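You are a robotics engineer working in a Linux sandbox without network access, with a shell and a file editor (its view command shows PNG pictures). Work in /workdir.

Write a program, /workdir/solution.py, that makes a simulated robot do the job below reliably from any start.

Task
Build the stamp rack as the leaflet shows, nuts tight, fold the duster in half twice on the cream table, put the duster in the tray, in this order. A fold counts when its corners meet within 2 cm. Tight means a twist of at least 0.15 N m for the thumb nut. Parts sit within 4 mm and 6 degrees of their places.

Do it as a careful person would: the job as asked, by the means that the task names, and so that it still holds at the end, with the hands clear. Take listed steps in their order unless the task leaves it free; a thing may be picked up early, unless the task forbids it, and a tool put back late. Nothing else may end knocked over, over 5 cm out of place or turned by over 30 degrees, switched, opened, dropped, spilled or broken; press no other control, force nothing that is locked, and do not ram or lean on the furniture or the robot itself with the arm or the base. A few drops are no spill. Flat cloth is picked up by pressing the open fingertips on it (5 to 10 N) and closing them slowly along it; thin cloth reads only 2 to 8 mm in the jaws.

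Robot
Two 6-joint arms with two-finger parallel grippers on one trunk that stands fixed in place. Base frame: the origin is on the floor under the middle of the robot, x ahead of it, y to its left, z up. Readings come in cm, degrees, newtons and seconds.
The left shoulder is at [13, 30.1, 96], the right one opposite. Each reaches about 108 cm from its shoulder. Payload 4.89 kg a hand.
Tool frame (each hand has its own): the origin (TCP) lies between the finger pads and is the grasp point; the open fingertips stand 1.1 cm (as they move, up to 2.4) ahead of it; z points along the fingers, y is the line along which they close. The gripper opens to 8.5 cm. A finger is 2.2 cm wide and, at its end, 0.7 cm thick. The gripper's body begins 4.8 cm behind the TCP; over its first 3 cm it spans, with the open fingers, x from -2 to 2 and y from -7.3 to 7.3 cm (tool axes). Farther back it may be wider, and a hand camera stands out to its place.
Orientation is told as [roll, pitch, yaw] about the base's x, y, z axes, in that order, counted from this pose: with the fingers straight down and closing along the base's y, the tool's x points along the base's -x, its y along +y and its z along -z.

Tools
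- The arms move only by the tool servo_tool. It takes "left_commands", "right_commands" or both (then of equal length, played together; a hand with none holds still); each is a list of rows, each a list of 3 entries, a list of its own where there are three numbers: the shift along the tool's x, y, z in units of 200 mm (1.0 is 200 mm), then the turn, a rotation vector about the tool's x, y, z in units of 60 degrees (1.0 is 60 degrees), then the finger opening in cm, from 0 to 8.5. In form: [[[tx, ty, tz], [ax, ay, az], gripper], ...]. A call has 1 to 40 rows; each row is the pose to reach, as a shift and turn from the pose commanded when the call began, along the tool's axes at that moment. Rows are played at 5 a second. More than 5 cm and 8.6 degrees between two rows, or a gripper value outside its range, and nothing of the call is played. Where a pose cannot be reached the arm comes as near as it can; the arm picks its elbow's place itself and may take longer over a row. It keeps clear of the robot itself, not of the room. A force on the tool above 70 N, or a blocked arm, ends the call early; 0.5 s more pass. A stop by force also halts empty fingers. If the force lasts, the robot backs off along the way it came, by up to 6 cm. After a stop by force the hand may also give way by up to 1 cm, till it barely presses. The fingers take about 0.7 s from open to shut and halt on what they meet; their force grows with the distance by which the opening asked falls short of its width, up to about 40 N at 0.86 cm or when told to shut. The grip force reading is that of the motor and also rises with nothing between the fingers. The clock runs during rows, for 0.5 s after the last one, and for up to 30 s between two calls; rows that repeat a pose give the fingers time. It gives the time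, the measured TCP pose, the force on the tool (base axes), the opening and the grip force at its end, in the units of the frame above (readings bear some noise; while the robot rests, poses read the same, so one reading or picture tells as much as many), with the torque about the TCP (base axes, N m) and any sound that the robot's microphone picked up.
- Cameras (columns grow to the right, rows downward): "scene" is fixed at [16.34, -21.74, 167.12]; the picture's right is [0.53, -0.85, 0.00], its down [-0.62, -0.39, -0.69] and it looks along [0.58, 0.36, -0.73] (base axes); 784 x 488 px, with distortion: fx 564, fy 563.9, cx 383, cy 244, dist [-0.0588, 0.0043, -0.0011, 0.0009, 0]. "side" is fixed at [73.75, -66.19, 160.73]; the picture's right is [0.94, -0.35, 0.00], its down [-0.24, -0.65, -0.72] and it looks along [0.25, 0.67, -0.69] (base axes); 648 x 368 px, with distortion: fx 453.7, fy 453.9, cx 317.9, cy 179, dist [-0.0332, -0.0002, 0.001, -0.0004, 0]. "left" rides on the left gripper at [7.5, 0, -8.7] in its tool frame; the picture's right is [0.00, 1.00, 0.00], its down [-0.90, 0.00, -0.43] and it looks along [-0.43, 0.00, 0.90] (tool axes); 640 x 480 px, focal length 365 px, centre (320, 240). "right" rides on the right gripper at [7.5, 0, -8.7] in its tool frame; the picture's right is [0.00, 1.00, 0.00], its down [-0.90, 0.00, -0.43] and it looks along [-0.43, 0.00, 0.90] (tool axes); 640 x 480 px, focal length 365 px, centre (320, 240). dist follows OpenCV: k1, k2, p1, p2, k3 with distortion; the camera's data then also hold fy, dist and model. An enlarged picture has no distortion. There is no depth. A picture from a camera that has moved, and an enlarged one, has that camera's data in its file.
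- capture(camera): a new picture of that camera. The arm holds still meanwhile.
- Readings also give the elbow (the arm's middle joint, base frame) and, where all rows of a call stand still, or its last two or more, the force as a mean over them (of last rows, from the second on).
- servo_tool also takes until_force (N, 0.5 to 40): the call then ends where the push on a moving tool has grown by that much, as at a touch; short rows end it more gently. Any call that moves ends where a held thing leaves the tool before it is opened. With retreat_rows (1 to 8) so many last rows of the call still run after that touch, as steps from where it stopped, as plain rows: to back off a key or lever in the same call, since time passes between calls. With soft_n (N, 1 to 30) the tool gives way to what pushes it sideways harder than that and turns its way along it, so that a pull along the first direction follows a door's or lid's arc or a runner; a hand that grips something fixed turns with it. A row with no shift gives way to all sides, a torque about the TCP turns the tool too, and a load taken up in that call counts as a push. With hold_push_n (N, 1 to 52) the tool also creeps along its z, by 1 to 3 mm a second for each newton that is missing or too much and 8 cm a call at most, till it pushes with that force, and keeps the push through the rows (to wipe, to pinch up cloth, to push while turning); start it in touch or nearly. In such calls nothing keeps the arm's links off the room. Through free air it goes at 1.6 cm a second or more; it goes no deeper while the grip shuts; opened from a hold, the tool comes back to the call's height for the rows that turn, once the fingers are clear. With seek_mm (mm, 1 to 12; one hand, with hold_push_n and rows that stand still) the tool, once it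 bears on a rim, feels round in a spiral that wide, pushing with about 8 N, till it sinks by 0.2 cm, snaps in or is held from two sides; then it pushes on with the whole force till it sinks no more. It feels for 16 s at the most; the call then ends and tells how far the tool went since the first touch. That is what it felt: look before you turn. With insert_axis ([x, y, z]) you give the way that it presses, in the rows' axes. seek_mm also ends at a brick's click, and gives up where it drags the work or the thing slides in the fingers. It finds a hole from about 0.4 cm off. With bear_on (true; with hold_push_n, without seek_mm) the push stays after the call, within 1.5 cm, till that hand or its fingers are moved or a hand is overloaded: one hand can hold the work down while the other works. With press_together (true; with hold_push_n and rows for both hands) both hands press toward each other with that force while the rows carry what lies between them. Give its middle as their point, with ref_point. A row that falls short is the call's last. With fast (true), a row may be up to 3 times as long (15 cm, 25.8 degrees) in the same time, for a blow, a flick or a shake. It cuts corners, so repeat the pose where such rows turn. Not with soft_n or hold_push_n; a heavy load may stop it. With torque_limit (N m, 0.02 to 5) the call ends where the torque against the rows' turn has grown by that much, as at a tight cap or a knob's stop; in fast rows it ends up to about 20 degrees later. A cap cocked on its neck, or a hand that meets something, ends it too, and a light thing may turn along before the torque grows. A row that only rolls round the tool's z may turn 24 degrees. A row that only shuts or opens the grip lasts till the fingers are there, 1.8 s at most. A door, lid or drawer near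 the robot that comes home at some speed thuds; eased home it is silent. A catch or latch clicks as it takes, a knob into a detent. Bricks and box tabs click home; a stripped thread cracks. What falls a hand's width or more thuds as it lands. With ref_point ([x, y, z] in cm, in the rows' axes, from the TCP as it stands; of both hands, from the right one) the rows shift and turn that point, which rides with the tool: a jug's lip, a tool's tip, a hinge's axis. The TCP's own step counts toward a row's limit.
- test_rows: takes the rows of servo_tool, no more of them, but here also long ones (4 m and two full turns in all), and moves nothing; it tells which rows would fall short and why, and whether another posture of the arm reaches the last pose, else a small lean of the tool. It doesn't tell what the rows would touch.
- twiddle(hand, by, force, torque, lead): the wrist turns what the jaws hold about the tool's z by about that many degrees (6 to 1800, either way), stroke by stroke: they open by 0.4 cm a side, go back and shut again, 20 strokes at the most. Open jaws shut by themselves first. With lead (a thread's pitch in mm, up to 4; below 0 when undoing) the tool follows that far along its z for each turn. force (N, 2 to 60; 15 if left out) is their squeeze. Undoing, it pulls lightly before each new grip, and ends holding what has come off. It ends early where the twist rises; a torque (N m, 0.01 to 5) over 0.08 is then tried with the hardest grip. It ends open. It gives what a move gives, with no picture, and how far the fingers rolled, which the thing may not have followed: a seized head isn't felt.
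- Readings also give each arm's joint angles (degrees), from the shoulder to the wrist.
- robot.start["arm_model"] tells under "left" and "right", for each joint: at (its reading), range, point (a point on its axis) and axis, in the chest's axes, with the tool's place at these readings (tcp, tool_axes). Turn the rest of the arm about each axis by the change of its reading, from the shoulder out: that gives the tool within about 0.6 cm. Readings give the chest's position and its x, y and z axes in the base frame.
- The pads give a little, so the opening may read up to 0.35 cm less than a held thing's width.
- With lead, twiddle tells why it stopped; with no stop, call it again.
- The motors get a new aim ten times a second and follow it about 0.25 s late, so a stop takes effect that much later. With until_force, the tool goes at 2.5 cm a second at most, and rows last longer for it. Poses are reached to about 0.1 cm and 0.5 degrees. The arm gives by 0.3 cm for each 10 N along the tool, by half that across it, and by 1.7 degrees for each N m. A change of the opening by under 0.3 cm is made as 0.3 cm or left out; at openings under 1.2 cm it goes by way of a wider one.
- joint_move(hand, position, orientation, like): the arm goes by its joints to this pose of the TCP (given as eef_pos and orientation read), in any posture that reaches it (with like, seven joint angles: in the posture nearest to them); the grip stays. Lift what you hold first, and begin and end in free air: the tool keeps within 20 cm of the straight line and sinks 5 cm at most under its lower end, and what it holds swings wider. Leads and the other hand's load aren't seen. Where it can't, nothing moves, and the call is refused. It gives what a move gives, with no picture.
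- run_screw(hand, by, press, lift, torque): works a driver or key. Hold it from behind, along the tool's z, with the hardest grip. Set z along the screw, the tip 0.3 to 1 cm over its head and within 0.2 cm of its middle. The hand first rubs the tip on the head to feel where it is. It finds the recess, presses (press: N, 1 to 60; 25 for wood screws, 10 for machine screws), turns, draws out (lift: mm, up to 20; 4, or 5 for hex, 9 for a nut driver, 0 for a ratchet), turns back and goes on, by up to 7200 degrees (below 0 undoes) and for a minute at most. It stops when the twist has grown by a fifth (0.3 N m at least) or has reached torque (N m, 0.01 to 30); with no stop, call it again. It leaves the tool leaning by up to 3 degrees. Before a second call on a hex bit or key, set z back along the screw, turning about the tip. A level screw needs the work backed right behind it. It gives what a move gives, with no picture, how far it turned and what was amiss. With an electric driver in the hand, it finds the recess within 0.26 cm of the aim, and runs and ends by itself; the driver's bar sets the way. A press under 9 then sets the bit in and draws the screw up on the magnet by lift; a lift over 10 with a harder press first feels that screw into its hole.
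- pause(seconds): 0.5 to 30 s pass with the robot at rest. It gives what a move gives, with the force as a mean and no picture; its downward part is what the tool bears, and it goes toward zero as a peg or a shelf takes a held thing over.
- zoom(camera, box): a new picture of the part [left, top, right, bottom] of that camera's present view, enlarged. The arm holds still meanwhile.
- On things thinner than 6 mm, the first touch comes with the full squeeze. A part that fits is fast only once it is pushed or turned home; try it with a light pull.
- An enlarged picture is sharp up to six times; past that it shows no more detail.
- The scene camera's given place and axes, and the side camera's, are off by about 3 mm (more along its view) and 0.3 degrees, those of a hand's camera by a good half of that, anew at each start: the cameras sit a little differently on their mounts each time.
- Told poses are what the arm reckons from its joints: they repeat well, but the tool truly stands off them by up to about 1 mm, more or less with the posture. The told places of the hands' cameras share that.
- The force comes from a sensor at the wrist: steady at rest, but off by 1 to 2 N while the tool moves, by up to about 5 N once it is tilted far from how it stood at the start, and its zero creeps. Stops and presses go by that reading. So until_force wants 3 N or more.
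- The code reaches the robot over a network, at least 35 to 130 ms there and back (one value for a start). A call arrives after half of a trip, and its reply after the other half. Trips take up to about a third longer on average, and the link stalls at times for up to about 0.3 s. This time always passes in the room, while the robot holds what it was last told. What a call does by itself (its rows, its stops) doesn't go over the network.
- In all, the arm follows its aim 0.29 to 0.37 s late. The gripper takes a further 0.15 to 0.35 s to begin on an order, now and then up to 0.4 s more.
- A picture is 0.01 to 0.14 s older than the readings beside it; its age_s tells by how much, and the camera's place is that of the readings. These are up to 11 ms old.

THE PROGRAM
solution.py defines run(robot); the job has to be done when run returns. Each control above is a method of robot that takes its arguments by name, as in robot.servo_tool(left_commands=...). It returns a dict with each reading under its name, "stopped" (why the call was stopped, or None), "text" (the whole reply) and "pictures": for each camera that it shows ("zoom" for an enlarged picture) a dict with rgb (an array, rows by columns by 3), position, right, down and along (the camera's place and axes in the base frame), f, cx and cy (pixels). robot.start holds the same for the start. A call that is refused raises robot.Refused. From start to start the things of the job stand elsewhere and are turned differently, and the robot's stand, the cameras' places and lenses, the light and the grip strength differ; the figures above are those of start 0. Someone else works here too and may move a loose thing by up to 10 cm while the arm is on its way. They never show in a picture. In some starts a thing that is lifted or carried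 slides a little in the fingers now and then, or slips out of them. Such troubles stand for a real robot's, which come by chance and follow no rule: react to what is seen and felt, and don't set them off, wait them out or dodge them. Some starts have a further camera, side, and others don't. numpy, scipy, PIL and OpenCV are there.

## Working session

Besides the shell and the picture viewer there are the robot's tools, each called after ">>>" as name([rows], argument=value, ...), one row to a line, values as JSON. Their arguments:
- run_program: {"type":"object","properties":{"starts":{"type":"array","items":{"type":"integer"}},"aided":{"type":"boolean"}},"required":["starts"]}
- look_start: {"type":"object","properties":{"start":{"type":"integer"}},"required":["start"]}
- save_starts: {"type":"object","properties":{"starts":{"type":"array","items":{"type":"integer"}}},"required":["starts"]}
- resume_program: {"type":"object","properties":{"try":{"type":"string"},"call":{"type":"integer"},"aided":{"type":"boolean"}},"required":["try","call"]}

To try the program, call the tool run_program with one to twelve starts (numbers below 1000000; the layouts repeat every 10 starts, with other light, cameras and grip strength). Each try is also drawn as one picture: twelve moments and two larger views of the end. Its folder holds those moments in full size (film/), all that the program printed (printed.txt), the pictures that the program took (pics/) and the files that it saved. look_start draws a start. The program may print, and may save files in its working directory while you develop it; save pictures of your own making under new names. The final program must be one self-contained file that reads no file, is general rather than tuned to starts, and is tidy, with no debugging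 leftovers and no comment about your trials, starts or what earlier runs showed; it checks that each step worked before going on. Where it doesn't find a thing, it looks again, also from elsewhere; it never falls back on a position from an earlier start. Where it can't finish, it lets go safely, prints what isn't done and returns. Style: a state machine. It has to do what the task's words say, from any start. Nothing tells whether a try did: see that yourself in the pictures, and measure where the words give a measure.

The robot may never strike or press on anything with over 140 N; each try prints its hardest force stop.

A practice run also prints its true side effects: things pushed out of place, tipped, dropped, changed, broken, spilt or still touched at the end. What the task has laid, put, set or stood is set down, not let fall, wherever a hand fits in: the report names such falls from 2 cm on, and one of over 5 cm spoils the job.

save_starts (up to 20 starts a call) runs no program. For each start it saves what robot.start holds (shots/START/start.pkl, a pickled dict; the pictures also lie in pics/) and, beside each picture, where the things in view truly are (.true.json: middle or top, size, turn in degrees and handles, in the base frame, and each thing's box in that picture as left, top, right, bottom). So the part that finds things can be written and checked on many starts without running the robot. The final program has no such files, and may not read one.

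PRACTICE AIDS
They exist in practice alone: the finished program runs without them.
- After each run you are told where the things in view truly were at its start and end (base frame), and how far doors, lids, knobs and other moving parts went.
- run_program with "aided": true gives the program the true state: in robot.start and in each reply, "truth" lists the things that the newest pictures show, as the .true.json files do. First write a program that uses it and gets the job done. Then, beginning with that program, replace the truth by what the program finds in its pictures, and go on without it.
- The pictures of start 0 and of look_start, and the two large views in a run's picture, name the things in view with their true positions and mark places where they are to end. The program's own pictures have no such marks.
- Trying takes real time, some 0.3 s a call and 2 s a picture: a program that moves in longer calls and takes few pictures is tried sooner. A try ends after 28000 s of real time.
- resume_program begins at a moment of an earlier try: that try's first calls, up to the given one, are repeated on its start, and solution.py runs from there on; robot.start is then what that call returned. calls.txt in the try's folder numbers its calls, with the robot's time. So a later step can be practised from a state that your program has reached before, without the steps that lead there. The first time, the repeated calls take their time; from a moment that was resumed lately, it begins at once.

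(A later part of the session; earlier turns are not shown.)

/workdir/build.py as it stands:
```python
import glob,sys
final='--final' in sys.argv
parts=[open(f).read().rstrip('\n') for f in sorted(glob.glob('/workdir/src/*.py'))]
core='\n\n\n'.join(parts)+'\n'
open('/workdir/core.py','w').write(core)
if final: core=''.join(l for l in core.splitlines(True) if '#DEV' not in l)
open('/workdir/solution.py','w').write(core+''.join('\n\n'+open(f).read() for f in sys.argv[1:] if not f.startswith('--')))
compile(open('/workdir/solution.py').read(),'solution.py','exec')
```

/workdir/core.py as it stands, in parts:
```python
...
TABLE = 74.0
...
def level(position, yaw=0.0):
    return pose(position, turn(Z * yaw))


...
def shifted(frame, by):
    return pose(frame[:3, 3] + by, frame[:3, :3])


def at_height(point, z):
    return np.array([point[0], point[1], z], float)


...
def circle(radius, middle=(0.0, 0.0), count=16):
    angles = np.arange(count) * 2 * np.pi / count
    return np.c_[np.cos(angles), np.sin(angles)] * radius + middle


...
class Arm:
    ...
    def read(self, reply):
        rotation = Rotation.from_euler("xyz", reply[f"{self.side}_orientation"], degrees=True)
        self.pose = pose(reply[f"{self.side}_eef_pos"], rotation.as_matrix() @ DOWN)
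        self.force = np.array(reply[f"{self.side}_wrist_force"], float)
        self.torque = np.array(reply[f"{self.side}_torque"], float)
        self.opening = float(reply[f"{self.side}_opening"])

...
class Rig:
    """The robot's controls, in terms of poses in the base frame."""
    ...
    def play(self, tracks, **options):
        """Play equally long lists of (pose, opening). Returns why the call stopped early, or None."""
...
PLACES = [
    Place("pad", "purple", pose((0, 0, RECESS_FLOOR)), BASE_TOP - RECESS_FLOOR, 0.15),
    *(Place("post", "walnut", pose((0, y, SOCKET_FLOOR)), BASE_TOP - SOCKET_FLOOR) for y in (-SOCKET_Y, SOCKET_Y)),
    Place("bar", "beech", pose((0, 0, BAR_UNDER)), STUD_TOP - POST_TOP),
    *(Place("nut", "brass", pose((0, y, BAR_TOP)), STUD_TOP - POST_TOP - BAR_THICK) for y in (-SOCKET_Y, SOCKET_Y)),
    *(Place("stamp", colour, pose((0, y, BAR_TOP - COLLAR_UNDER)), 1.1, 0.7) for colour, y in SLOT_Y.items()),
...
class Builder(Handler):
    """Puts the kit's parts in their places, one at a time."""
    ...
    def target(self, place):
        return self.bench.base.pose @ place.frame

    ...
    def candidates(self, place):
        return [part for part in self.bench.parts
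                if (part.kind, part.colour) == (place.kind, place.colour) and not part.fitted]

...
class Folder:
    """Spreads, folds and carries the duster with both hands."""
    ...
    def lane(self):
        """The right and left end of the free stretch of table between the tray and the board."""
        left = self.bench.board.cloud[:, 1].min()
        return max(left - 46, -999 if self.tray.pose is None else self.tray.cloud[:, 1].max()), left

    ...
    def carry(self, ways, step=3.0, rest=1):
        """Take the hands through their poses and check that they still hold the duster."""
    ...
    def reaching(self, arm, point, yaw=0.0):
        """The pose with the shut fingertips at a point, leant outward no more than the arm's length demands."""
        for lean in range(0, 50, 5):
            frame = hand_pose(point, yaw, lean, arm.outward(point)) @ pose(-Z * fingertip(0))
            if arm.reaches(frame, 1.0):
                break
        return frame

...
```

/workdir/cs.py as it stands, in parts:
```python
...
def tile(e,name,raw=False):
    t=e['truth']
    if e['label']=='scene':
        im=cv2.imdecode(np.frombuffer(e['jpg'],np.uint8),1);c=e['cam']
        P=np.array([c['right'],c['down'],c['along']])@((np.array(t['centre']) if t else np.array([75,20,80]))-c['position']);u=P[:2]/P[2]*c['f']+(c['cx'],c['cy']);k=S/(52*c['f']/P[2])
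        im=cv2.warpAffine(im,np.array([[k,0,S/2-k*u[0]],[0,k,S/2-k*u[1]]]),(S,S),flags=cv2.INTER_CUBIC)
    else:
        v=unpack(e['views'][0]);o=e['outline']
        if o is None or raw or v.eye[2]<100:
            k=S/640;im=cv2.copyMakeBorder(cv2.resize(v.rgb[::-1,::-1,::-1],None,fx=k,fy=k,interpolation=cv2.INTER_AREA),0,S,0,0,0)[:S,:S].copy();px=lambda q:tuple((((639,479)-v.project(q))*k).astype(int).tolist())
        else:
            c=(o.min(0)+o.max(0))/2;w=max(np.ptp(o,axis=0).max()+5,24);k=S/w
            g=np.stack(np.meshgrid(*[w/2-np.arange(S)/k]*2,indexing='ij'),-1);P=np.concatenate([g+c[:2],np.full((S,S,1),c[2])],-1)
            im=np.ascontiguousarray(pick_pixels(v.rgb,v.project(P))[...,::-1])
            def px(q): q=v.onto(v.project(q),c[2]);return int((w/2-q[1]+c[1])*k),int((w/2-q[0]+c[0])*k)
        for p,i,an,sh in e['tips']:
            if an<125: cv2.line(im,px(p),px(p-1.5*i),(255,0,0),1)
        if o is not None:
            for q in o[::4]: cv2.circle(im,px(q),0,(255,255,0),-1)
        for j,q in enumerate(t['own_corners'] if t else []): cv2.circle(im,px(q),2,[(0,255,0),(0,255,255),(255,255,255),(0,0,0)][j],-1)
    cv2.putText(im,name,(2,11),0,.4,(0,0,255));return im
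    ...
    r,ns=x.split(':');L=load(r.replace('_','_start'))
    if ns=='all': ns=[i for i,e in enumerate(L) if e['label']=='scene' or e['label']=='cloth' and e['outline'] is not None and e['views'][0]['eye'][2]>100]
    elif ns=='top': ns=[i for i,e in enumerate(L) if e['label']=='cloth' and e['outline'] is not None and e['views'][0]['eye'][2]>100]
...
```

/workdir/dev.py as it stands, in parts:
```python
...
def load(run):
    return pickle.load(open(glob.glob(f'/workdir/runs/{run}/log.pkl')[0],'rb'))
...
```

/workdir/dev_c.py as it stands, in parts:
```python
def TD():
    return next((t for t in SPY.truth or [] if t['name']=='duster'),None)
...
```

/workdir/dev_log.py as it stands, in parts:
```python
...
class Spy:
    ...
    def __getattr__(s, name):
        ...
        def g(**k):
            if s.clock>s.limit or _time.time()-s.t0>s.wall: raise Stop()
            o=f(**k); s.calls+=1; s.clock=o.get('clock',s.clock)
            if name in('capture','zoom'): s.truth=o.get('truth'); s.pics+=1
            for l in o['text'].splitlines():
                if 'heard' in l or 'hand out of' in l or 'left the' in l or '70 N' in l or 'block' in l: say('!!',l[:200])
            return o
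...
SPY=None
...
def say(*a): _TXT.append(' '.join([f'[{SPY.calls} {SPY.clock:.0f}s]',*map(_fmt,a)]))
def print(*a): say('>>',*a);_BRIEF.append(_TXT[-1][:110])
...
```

View /workdir/tmp/a.png

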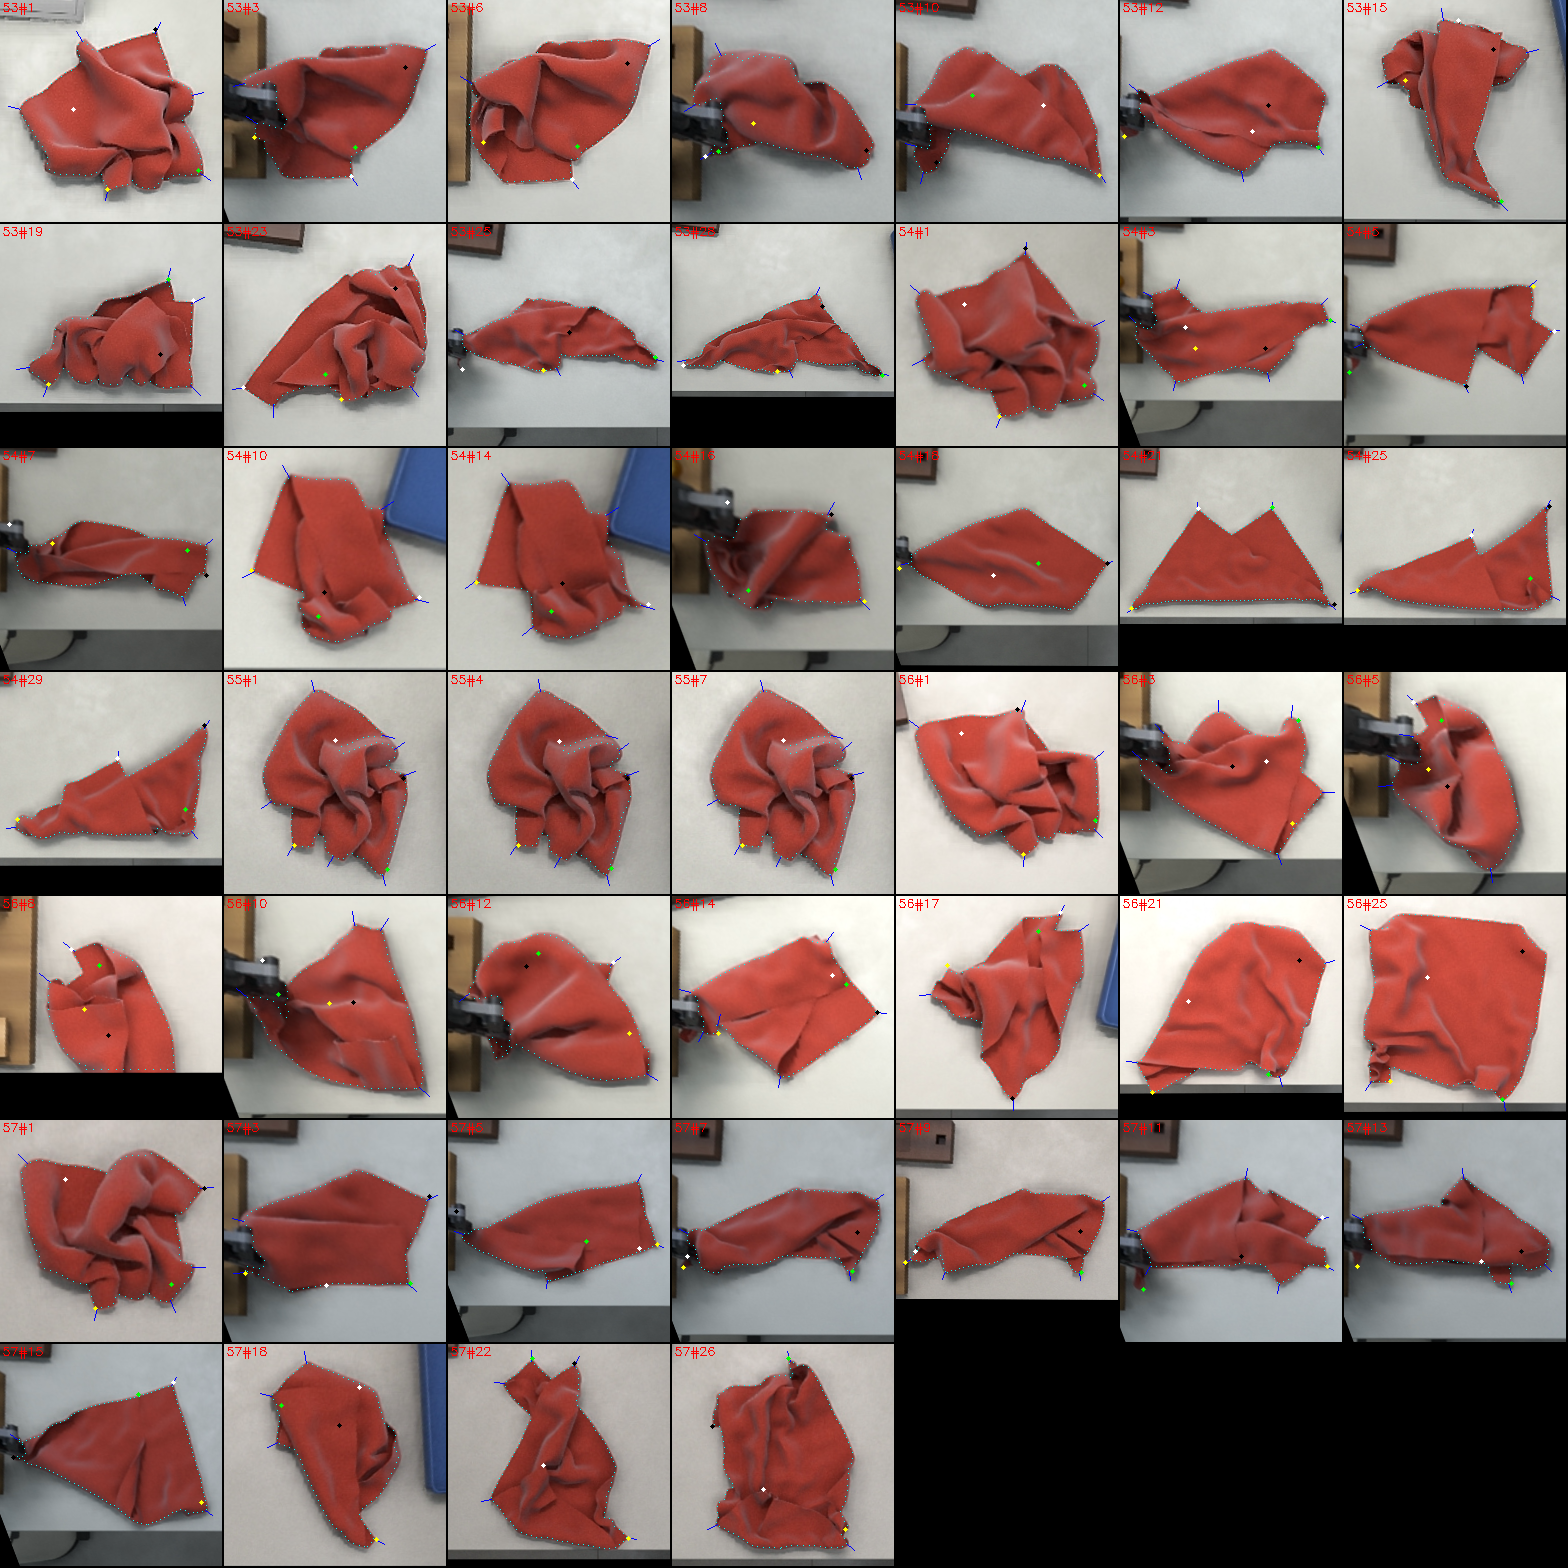

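```bash
cd /workdir && ls runs/013_start50/film runs/013_start50 | head -40; python3 -c "
from PIL import Image
print(Image.open('runs/013_start50/film.png').size)
import glob
print(Image.open(sorted(glob.glob('runs/013_start50/film/*'))[0]).size)"
```

```text
runs/013_start50:
calls.txt
film
film.png
log.pkl
log.txt
pics
printed.txt
solution.py

runs/013_start50/film:
00_0s.png
01_18s.png
02_43s.png
03_73s.png
04_88s.png
05_109s.png
06_124s.png
07_158s.png
08_195s.png
09_258s.png
10_296s.png
11_304s.png
(1280, 1000)
(640, 400)
```

View /workdir/runs/013_start50/film.png

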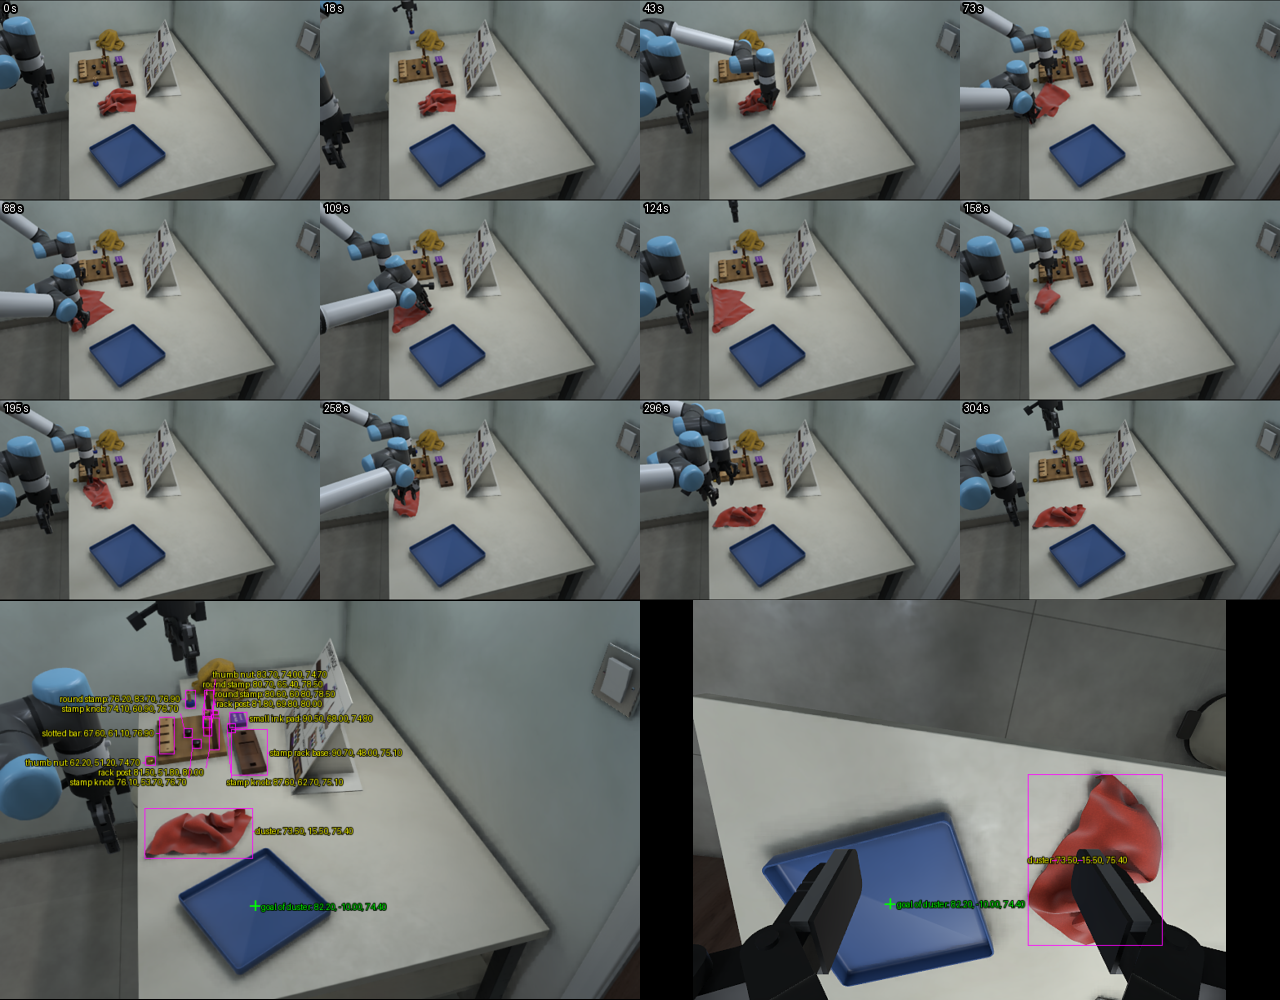

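```bash
cd /workdir && sed -n 1,60p src/40_bench.py && cat >> dev_c.py <<'EOF'
def resumed(robot,board,base,yaw,tray,tyaw):
    rig=Rig(robot);b=Builder(rig,rig.left);B=b.bench
    B.board.pose=level((*board,TABLE),0);B.base.pose=level((*base,TABLE),yaw)
    for i in (1,2,3,4,5,9,10,11):
        p=b.candidates(PLACES[i])[0];p.pose=b.target(PLACES[i]);p.fitted=True
    F=Folder(rig,B);F.tray.pose=level((*tray,TABLE),tyaw);B.fixtures=[F.tray]
    for a in F.arms:
        if a.opening<1.5: a.grip=0.;F.holding.add(a)
    return F
_CAM={}
def snap(F,centre,size=50,cam='scene'):
    r=F.rig.robot
    if cam not in _CAM: _CAM[cam]=r.capture(camera=cam)['pictures'][cam]
    c=_CAM[cam];P=np.array([c['right'],c['down'],c['along']])@(np.array(centre)-c['position']);u=P[:2]/P[2]*c['f']+(c['cx'],c['cy']);h=size/2*c['f']/P[2]
    H,W=c['rgb'].shape[:2];u=np.clip(u,h,(W-h,H-h))
    p=r.zoom(camera=cam,box=[int(v) for v in (*(u-h),*(u+h))])['pictures']['zoom'];t=TD()
    SPY.log.append(dict(label='snap',jpg=cv2.imencode('.jpg',p['rgb'][...,::-1])[1].tobytes(),cam={k:v for k,v in p.items() if k!='rgb'},truth=t));say(f'#{len(SPY.log)-1} snap',t and (t['own_corners'],t['foot_top_z']))
EOF
python3 - <<'EOF'
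s=open('/workdir/cs.py').read()
s=s.replace("    if e['label']=='scene':\n","""    if e['label']=='snap':
        im=cv2.imdecode(np.frombuffer(e['jpg'],np.uint8),1);c=e['cam'];k=S/max(im.shape);im=cv2.copyMakeBorder(cv2.resize(im,None,fx=k,fy=k,interpolation=cv2.INTER_AREA),0,S,0,S,0)[:S,:S].copy()
        for j,q in enumerate(t['own_corners'] if t else []):
            P=np.array([c['right'],c['down'],c['along']])@(np.array(q)-c['position']);cv2.circle(im,tuple(((P[:2]/P[2]*c['f']+(c['cx'],c['cy']))*k).astype(int).tolist()),2,[(0,255,0),(0,255,255),(255,255,255),(0,0,0)][j],-1)
    elif e['label']=='scene':
""",1).replace("if e['label']=='scene' or","if e['label'] in('scene','snap') or")
open('/workdir/cs.py','w').write(s)
s=open('/workdir/dev_log.py').read()
s=s.replace("if 'heard' in l or","if 'so far' in l: continue\n                if 'heard' in l or")
open('/workdir/dev_log.py','w').write(s)
EOF
cat > dev_e2.py <<'EOF'
def main(robot):
    F=resumed(robot,(74.4,60.6),(90.52,47.73),0,(81.85,-10.04),-65.7);L,R=F.arms
    x,left=F.front+12,F.lane[1];s=L.aim[:3,3]
    for p in [at_height(s,TABLE+12),at_height(s,TABLE+22),at_height(s,TABLE+32),at_height(s,TABLE+42),(x,left-44,TABLE+42),(x,left-38,TABLE+32),(x,left-32,TABLE+26),(x,left-26,TABLE+20),(x,left-20,TABLE+14),(x,left-14,TABLE+8),(x,left-8,TABLE+3)]:
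        F.carry({L:[F.reaching(L,p)]},2.5);snap(F,(p[0],p[1]-4,(p[2]+TABLE)/2),46)
EOF
python3 build.py dev_log.py dev_c.py dev_e2.py
```

```text
# ---------------------------------------------------------------- where the parts are

SURE = 0.42
RESTING_TILTS = {"post": (0, 90), "nut": (0, 90), "knob": (0, 180, 72), "stamp": (0, 98, 72)}
YAW_PERIODS = {"board": 180, "base": 180, "pad": 180, "post": 90, "bar": 360}
PACKED = {"bar": [(-6.8, 0.0, BOARD_TOP + 1.0)], "post": [(7.0, -9.0, 0.4), (7.0, 9.0, 0.4)]}
UPSIDE_DOWN = turn(X * 180)


def resting_rotations(part):
    """The ways in which a part may lie on something flat."""
    step = float(np.clip(65 / part.shape.radius, 6, 36))
    for tilt in RESTING_TILTS.get(part.kind, (0,)):
        period = 360 if tilt % 180 else YAW_PERIODS.get(part.kind, step)
        for share in stations(period, step):
            yield turn(Z * (share - 0.5) * period) @ turn(Y * tilt)


def outline_scores(shape, frame, shifts, views, others):
    """For each shift of a shape, how well the views show its colour inside a contrasting outline."""
    middle = apply(frame, shape.middle)
    total, count = np.zeros(len(shifts)), np.full(len(shifts), 12.0)
    for view in views:
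        edges = visible_edges(shape, frame, view, others, False)
        rows = slice(None, None, len(edges.points) // 40 + 1)
        pixels = edges.pixels[rows] + (view.project(middle + shifts) - view.project(middle))[:, None]
        band = edges.normals[rows] * view.scale(middle) * np.clip(0.1 * shape.radius, 0.28, 0.6)
        contrast = norm(pick_pixels(view.image, pixels + band) - pick_pixels(view.image, pixels - band))
        marks = 0.2 + 0.8 * np.tanh(contrast / 0.2)
        for colour in set(edges.colours[rows]):
            columns = edges.colours[rows] == colour
            inside, outside = (pick_pixels(view.likeness(colour), (pixels + side * band)[:, columns])
                               for side in (-1, 1))
            marks[:, columns] *= inside * (1 - 0.4 * outside)
        shown = pick_pixels(view.clear, pixels) > 0
        total += (marks * shown).sum(1)
        count += shown.sum(1)
    return total / count


def hole_evidence(frame, views):
    """Above zero if the views show a nut's hole at the foot of this pose, below zero if at its top."""
    evidence = 0.0
    for view, (z, face) in itertools.product(views, ((0.0, -1), (1.4, 1))):
        core, ring = (apply(frame, np.c_[circle(radius), np.full(16, z)]) for radius in (0.15, 0.7))
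        facing = face * unit(view.eye - core[0]) @ frame[:3, 2]
        if facing > 0.2 and view.shows(ring).all():
            core, ring = (np.median(pick_pixels(view.image, view.project(p))[:, 0]) for p in (core, ring))
            evidence -= face * facing * np.clip(0.78 - core / ring, -0.2, 0.2)
    return evidence


class Bench:
    """What is known about the things on the table, and how to find them in pictures."""

    def __init__(self):
        self.board, self.base = Part("board", "oak"), Part("base", "walnut")
        self.parts = [self.board, self.base, Part("bar", "beech"), Part("post", "walnut"),
                      Part("post", "walnut"), Part("pad", "purple")]
        self.parts += [Part("stamp", colour) for colour in SLOT_Y]
```

>>> resume_program(try="013_start50", call=62, aided=true)

```text
start 50: the program ran to its end; ended at 148 s after 3 calls; force stops 0; side effects: duster is still touched; picture: runs/014_start50/film.png
truly, at the start (base frame, cm): stamp rack base middle [90.7, 48.0, 75.1], turned -90.0 degrees; small ink pad middle [90.5, 68.0, 74.8], turned -90.0 degrees; rack post middle [81.5, 69.0, 80.0], turned -90.0 degrees; rack post middle [81.5, 51.0, 80.0], turned -90.0 degrees; slotted bar middle [67.5, 60.0, 76.9], turned -90.0 degrees; round stamp middle [80.5, 60.0, 78.5], turned -90.0 degrees; round stamp middle [73.7, 43.9, 76.9], turned -76.0 degrees; round stamp middle [80.5, 64.6, 78.5], turned -90.0 degrees; thumb nut middle [83.6, 73.4, 74.7], turned -115.0 degrees; thumb nut middle [62.2, 51.2, 74.7], turned -169.0 degrees; stamp knob middle [87.6, 62.7, 75.1], turned -34.0 degrees; stamp knob middle [74.0, 60.0, 76.7], turned 90.0 degrees; stamp knob middle [76.1, 52.8, 76.7], turned -120.0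 degrees; duster middle [82.4, 24.0, 75.9], its own corners [[76.5, 17.2, 74.1], [73.1, 26.1, 75.0], [86.7, 27.1, 74.1], [90.4, 15.4, 74.1]], 32% lying open; cream table top [98.5, 29.0, 74.0], turned -90.0 degrees; duster tray top [82.2, -10.0, 74.4], turned -65.0 degrees
truly, at the end (base frame, cm): stamp rack base middle [90.7, 48.0, 75.1], turned -90.0 degrees; small ink pad middle [90.5, 68.0, 74.8], turned -90.0 degrees; rack post middle [81.5, 69.0, 80.0], turned -90.0 degrees; rack post middle [81.5, 51.0, 80.0], turned -90.0 degrees; slotted bar middle [67.5, 60.0, 76.9], turned -90.0 degrees; round stamp middle [80.5, 60.0, 78.5], turned -90.0 degrees; round stamp middle [76.2, 83.7, 76.9], turned -179.0 degrees; round stamp middle [80.5, 64.6, 78.5], turned -90.0 degrees; thumb nut middle [83.6, 73.4, 74.7], turned -115.0 degrees; thumb nut middle [62.2, 51.2, 74.7], turned -169.0 degrees; stamp knob middle [87.6, 62.7, 75.1], turned -34.0 degrees; stamp knob middle [74.0, 60.0, 76.7], turned 90.0 degrees; stamp knob middle [76.1, 52.8, 76.7], turned -120.0 degrees; duster middle [71.8, 23.7, 77.5], its own corners [[80.0, 26.0, 74.1], [77.4, 8.7, 75.3], [81.1, 19.2, 87.8], [66.7, 42.1, 75.8]], 39% lying open; cream table top [98.5, 29.0, 74.0], turned -90.0 degrees; duster tray top [82.2, -10.0, 74.4], turned -65.0 degrees
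',p['rgb'][...,::-1])[1].tobytes(),cam={k:v for k,v in p.items() if k!='rgb'},truth=t));say(f'#{len(SPY.log)-1} snap',t and (t['own_corners'],t['foot_top_z']))
                                                                                                                                                                                                         ~^^^^^^^^^^^^^^
KeyError: 'foot_top_z'

[3 148s] >> END real 8 pics 2
```

```bash
cd /workdir && sed -i "s/t\['foot_top_z'\]))$/t['size']))/" dev_c.py && tail -1 dev_c.py | cut -c200- && python3 -c "
import pickle
L=pickle.load(open('runs/014_start50/log.pkl','rb'));print(L[0]['truth'])" && python3 build.py dev_log.py dev_c.py dev_e2.py
```

```text
],t['size']))
{'name': 'duster', 'centre': [71.8, 23.7, 77.5], 'corners': [[66.0, 16.5, 76.0], [77.4, 8.7, 75.3], [78.3, 31.9, 74.1], [66.7, 42.1, 75.8]], 'top_z': 87.9, 'own_corners': [[80.0, 26.0, 74.1], [77.4, 8.7, 75.3], [81.1, 19.2, 87.8], [66.7, 42.1, 75.8]], 'lies_open': 0.39}
```

```bash
cd /workdir && sed -i "s/t\['size'\]))$/t['centre']))/" dev_c.py && python3 build.py dev_log.py dev_c.py dev_e2.py
```

```text
(no output)
```

>>> resume_program(try="013_start50", call=62, aided=true)

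```text
start 50: the program ran to its end; ended at 168 s after 23 calls; force stops 0; side effects: duster is still touched; picture: runs/015_start50/film.png
truly, at the start (base frame, cm): stamp rack base middle [90.7, 48.0, 75.1], turned -90.0 degrees; small ink pad middle [90.5, 68.0, 74.8], turned -90.0 degrees; rack post middle [81.5, 69.0, 80.0], turned -90.0 degrees; rack post middle [81.5, 51.0, 80.0], turned -90.0 degrees; slotted bar middle [67.5, 60.0, 76.9], turned -90.0 degrees; round stamp middle [80.5, 60.0, 78.5], turned -90.0 degrees; round stamp middle [73.7, 43.9, 76.9], turned -76.0 degrees; round stamp middle [80.5, 64.6, 78.5], turned -90.0 degrees; thumb nut middle [83.6, 73.4, 74.7], turned -115.0 degrees; thumb nut middle [62.2, 51.2, 74.7], turned -169.0 degrees; stamp knob middle [87.6, 62.7, 75.1], turned -34.0 degrees; stamp knob middle [74.0, 60.0, 76.7], turned 90.0 degrees; stamp knob middle [76.1, 52.8, 76.7], turned -120.0 degrees; duster middle [82.4, 24.0, 75.9], its own corners [[76.5, 17.2, 74.1], [73.1, 26.1, 75.0], [86.7, 27.1, 74.1], [90.4, 15.4, 74.1]], 32% lying open; cream table top [98.5, 29.0, 74.0], turned -90.0 degrees; duster tray top [82.2, -10.0, 74.4], turned -65.0 degrees
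truly, at the end (base frame, cm): stamp rack base middle [90.7, 48.0, 75.1], turned -90.0 degrees; small ink pad middle [90.5, 68.0, 74.8], turned -90.0 degrees; rack post middle [81.5, 69.0, 80.0], turned -90.0 degrees; rack post middle [81.5, 51.0, 80.0], turned -90.0 degrees; slotted bar middle [67.5, 60.0, 76.9], turned -90.0 degrees; round stamp middle [80.5, 60.0, 78.5], turned -90.0 degrees; round stamp middle [76.2, 83.7, 76.9], turned -179.0 degrees; round stamp middle [80.5, 64.6, 78.5], turned -90.0 degrees; thumb nut middle [83.6, 73.4, 74.7], turned -115.0 degrees; thumb nut middle [62.2, 51.2, 74.7], turned -169.0 degrees; stamp knob middle [87.6, 62.7, 75.1], turned -34.0 degrees; stamp knob middle [74.0, 60.0, 76.7], turned 90.0 degrees; stamp knob middle [76.1, 52.8, 76.7], turned -120.0 degrees; duster middle [68.4, 27.6, 75.7], its own corners [[66.3, 25.9, 74.1], [68.3, 33.1, 74.1], [74.6, 40.0, 78.8], [69.0, 24.0, 74.1]], 24% lying open; cream table top [98.5, 29.0, 74.0], turned -90.0 degrees; duster tray top [82.2, -10.0, 74.4], turned -65.0 degrees
[23 168s] >> END real 77 pics 12
```

```bash
cd /workdir && export PYTHONPATH=$PYTHONPATH:/workdir && python3 cs.py -4 015_50:all && cat runs/015_start50/log.txt | grep snap | cut -c1-200
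```

```text
[3 148s] #0 snap ([[80.0, 26.1, 74.1], [77.4, 8.5, 75.3], [81.1, 19.3, 87.8], [66.7, 42.1, 75.8]], [71.8, 23.7, 77.5])
[5 150s] #1 snap ([[80.2, 20.0, 82.8], [80.6, 24.4, 79.5], [81.1, 19.3, 97.9], [69.6, 31.8, 76.5]], [74.2, 21.0, 84.4])
[7 152s] #2 snap ([[74.8, 27.3, 83.6], [78.1, 27.9, 89.7], [81.1, 19.2, 107.8], [73.9, 27.6, 77.0]], [75.4, 20.0, 91.6])
[9 154s] #3 snap ([[76.0, 27.2, 93.6], [79.5, 27.5, 99.9], [81.1, 19.2, 117.8], [74.8, 27.7, 87.0]], [75.3, 20.0, 101.6])
[11 157s] #4 snap ([[70.0, 13.2, 94.0], [73.3, 13.1, 100.4], [74.6, 4.1, 117.8], [68.9, 14.0, 87.5]], [69.1, 5.6, 101.6])
[13 159s] #5 snap ([[69.5, 18.9, 83.7], [72.8, 19.2, 90.2], [74.6, 10.2, 107.8], [68.6, 19.5, 77.2]], [69.0, 11.4, 91.6])
[15 160s] #6 snap ([[69.8, 21.5, 77.5], [71.1, 24.2, 83.5], [74.6, 16.1, 101.9], [69.5, 21.7, 74.3]], [69.2, 15.7, 86.0])
[17 162s] #7 snap ([[66.1, 22.1, 74.5], [70.3, 28.0, 76.5], [74.6, 22.1, 95.8], [69.7, 21.7, 74.4]], [68.5, 19.5, 81.2])
[19 164s] #8 snap ([[66.1, 22.2, 74.1], [68.0, 29.6, 75.4], [74.6, 28.1, 89.8], [69.9, 21.7, 74.1]], [67.8, 21.8, 78.0])
[21 166s] #9 snap ([[66.1, 22.7, 74.1], [67.8, 29.7, 75.5], [74.6, 34.1, 83.8], [69.9, 21.8, 74.1]], [68.0, 23.4, 76.7])
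[23 168s] #10 snap ([[66.3, 25.9, 74.1], [68.3, 33.1, 74.1], [74.6, 40.0, 78.8], [69.0, 24.0, 74.1]], [68.4, 27.6, 75.7])
```

View /workdir/tmp/a.png

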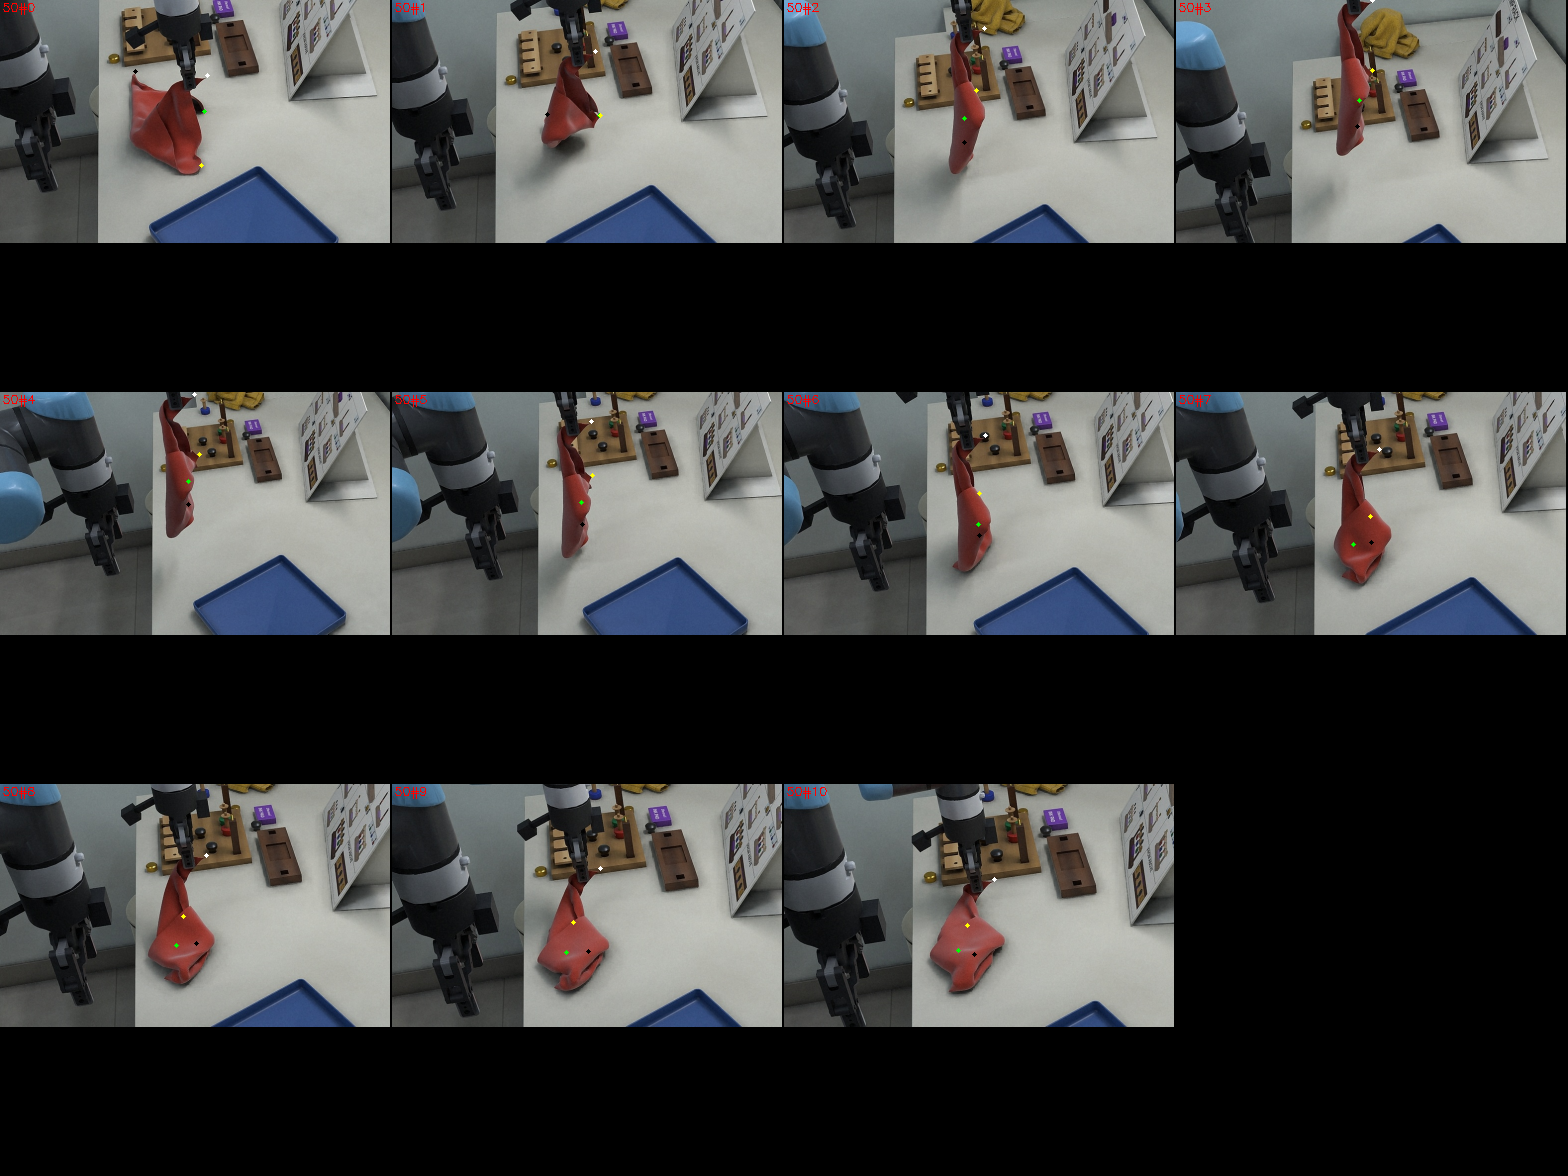

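```bash
cd /workdir && python3 - <<'EOF'
s=open('/workdir/cs.py').read()
s=s.replace("k=S/max(im.shape);im=cv2.copyMakeBorder(cv2.resize(im,None,fx=k,fy=k,interpolation=cv2.INTER_AREA),0,S,0,S,0)[:S,:S].copy()","m=min(im.shape[:2]);off=(im.shape[1]-m)//2;k=S/m;im=cv2.resize(im[:m,off:off+m],(S,S),interpolation=cv2.INTER_AREA)").replace("+(c['cx'],c['cy']))*k).astype(int).tolist()),2,","+(c['cx']-off,c['cy']))*k).astype(int).tolist()),2,")
open('/workdir/cs.py','w').write(s)
EOF
cat > dev_e2.py <<'EOF'
def main(robot):
    F=resumed(robot,(74.4,60.6),(90.52,47.73),0,(81.85,-10.04),-65.7);L,R=F.arms
    x,left=F.front+12,F.lane[1];s=L.aim[:3,3]
    p=np.array((x,left-28,TABLE+50));c=p-(0,0,20)
    F.carry({L:[F.reaching(L,at_height(s,TABLE+30)),F.reaching(L,p)]},3);snap(F,c,46)
    def shake(d,pattern,n,roll=0):
        a=L.aim;rows=[(shifted(a,np.array(d)*k)@level((0,0,0),roll*k),0.) for k in list(pattern)*n+[0,0,0,0,0,0]]
        say(F.rig.play({L:rows},fast=True),L.opening);snap(F,c,46)
    shake((0,0,-14),(1,0),4)
    shake((0,0,-14),(1,1,0,0),3)
    shake((0,7,0),(1,-1),5)
    shake((0,7,0),(1,1,-1,-1),3)
    shake((7,0,0),(1,1,-1,-1),3)
    shake((0,0,0),(1,2,3,2,1,0,-1,-2,-3,-2,-1,0),2,25)
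    shake((0,14,0),(1,0,-1,0),3)
EOF
python3 build.py dev_log.py dev_c.py dev_e2.py
```

```text
(no output)
```

>>> resume_program(try="013_start50", call=62, aided=true)

```text
start 50: the program ran to its end; ended at 181 s after 17 calls; force stops 0; side effects: duster is still touched; picture: runs/016_start50/film.png
truly, at the start (base frame, cm): stamp rack base middle [90.7, 48.0, 75.1], turned -90.0 degrees; small ink pad middle [90.5, 68.0, 74.8], turned -90.0 degrees; rack post middle [81.5, 69.0, 80.0], turned -90.0 degrees; rack post middle [81.5, 51.0, 80.0], turned -90.0 degrees; slotted bar middle [67.5, 60.0, 76.9], turned -90.0 degrees; round stamp middle [80.5, 60.0, 78.5], turned -90.0 degrees; round stamp middle [73.7, 43.9, 76.9], turned -76.0 degrees; round stamp middle [80.5, 64.6, 78.5], turned -90.0 degrees; thumb nut middle [83.6, 73.4, 74.7], turned -115.0 degrees; thumb nut middle [62.2, 51.2, 74.7], turned -169.0 degrees; stamp knob middle [87.6, 62.7, 75.1], turned -34.0 degrees; stamp knob middle [74.0, 60.0, 76.7], turned 90.0 degrees; stamp knob middle [76.1, 52.8, 76.7], turned -120.0 degrees; duster middle [82.4, 24.0, 75.9], its own corners [[76.5, 17.2, 74.1], [73.1, 26.1, 75.0], [86.7, 27.1, 74.1], [90.4, 15.4, 74.1]], 32% lying open; cream table top [98.5, 29.0, 74.0], turned -90.0 degrees; duster tray top [82.2, -10.0, 74.4], turned -65.0 degrees
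truly, at the end (base frame, cm): stamp rack base middle [90.7, 48.0, 75.1], turned -90.0 degrees; small ink pad middle [90.5, 68.0, 74.8], turned -90.0 degrees; rack post middle [81.5, 69.0, 80.0], turned -90.0 degrees; rack post middle [81.5, 51.0, 80.0], turned -90.0 degrees; slotted bar middle [67.5, 60.0, 76.9], turned -90.0 degrees; round stamp middle [80.5, 60.0, 78.5], turned -90.0 degrees; round stamp middle [76.2, 83.7, 76.9], turned -179.0 degrees; round stamp middle [80.5, 64.6, 78.5], turned -90.0 degrees; thumb nut middle [83.6, 73.4, 74.7], turned -115.0 degrees; thumb nut middle [62.2, 51.2, 74.7], turned -169.0 degrees; stamp knob middle [87.6, 62.7, 75.1], turned -34.0 degrees; stamp knob middle [74.0, 60.0, 76.7], turned 90.0 degrees; stamp knob middle [76.1, 52.8, 76.7], turned -120.0 degrees; duster middle [72.5, 23.3, 107.2], its own corners [[71.1, 23.9, 87.7], [75.2, 23.0, 105.6], [78.3, 19.8, 126.0], [75.2, 28.2, 95.2]], 11% lying open; cream table top [98.5, 29.0, 74.0], turned -90.0 degrees; duster tray top [82.2, -10.0, 74.4], turned -65.0 degrees
[17 181s] >> END real 113 pics 9
```

```bash
cd /workdir && export PYTHONPATH=$PYTHONPATH:/workdir && python3 cs.py -4 016_50:all && cat runs/016_start50/log.txt | cut -c1-200
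```

```text
[1 151s] carry left 0.23 [-0.1  0.9 -0.4] 
[3 151s] #0 snap ([[71.2, 27.2, 104.0], [73.3, 27.7, 107.5], [74.5, 20.2, 125.7], [68.7, 26.9, 94.5]], [68.9, 20.4, 110.2])
[4 156s] None 0.27
[5 156s] #1 snap ([[68.0, 23.6, 97.5], [73.4, 26.6, 107.0], [74.6, 20.2, 125.8], [68.8, 27.9, 94.7]], [68.7, 20.3, 108.7])
[6 161s] None 0.27
[7 161s] #2 snap ([[68.1, 24.5, 97.1], [73.8, 27.3, 107.5], [74.7, 20.3, 125.9], [69.0, 29.5, 95.2]], [68.9, 20.8, 108.6])
[8 166s] None 0.27
[9 166s] #3 snap ([[64.8, 20.4, 93.6], [73.9, 24.7, 106.8], [74.7, 20.3, 125.9], [69.9, 26.7, 94.6]], [68.8, 19.9, 107.9])
[10 171s] None 0.27
[11 171s] #4 snap ([[64.0, 13.9, 89.2], [73.6, 23.9, 106.3], [74.8, 20.3, 125.9], [71.9, 28.5, 95.2]], [68.3, 20.9, 107.2])
[12 172s] !! left hand out of reach, approached as far as the arm can: row 1 (row 1: joint 3 at its end (1 is at the shoulder); short by 3.3 cm and 0.0 degrees)
[12 172s] out of reach 0.27
[13 172s] #5 snap ([[75.2, 16.7, 88.5], [76.3, 22.2, 105.7], [78.5, 20.3, 125.9], [76.7, 24.8, 94.6]], [73.6, 21.6, 107.1])
[14 179s] None 0.27
[15 179s] #6 snap ([[74.1, 14.1, 88.1], [75.0, 21.1, 105.3], [78.4, 21.0, 126.0], [76.8, 21.4, 94.2]], [73.1, 20.3, 106.8])
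[16 181s] !! left hand out of reach, approached as far as the arm can: row 3 (row 3: joint 3 at its end (1 is at the shoulder); short by 12.9 cm and 0.0 degrees)
[16 181s] out of reach 0.27
[17 181s] #7 snap ([[70.4, 23.7, 87.6], [75.0, 22.9, 105.6], [78.3, 19.8, 126.0], [75.7, 29.0, 95.5]], [72.3, 23.3, 107.2])
[17 181s] >> END real 113 pics 9
```

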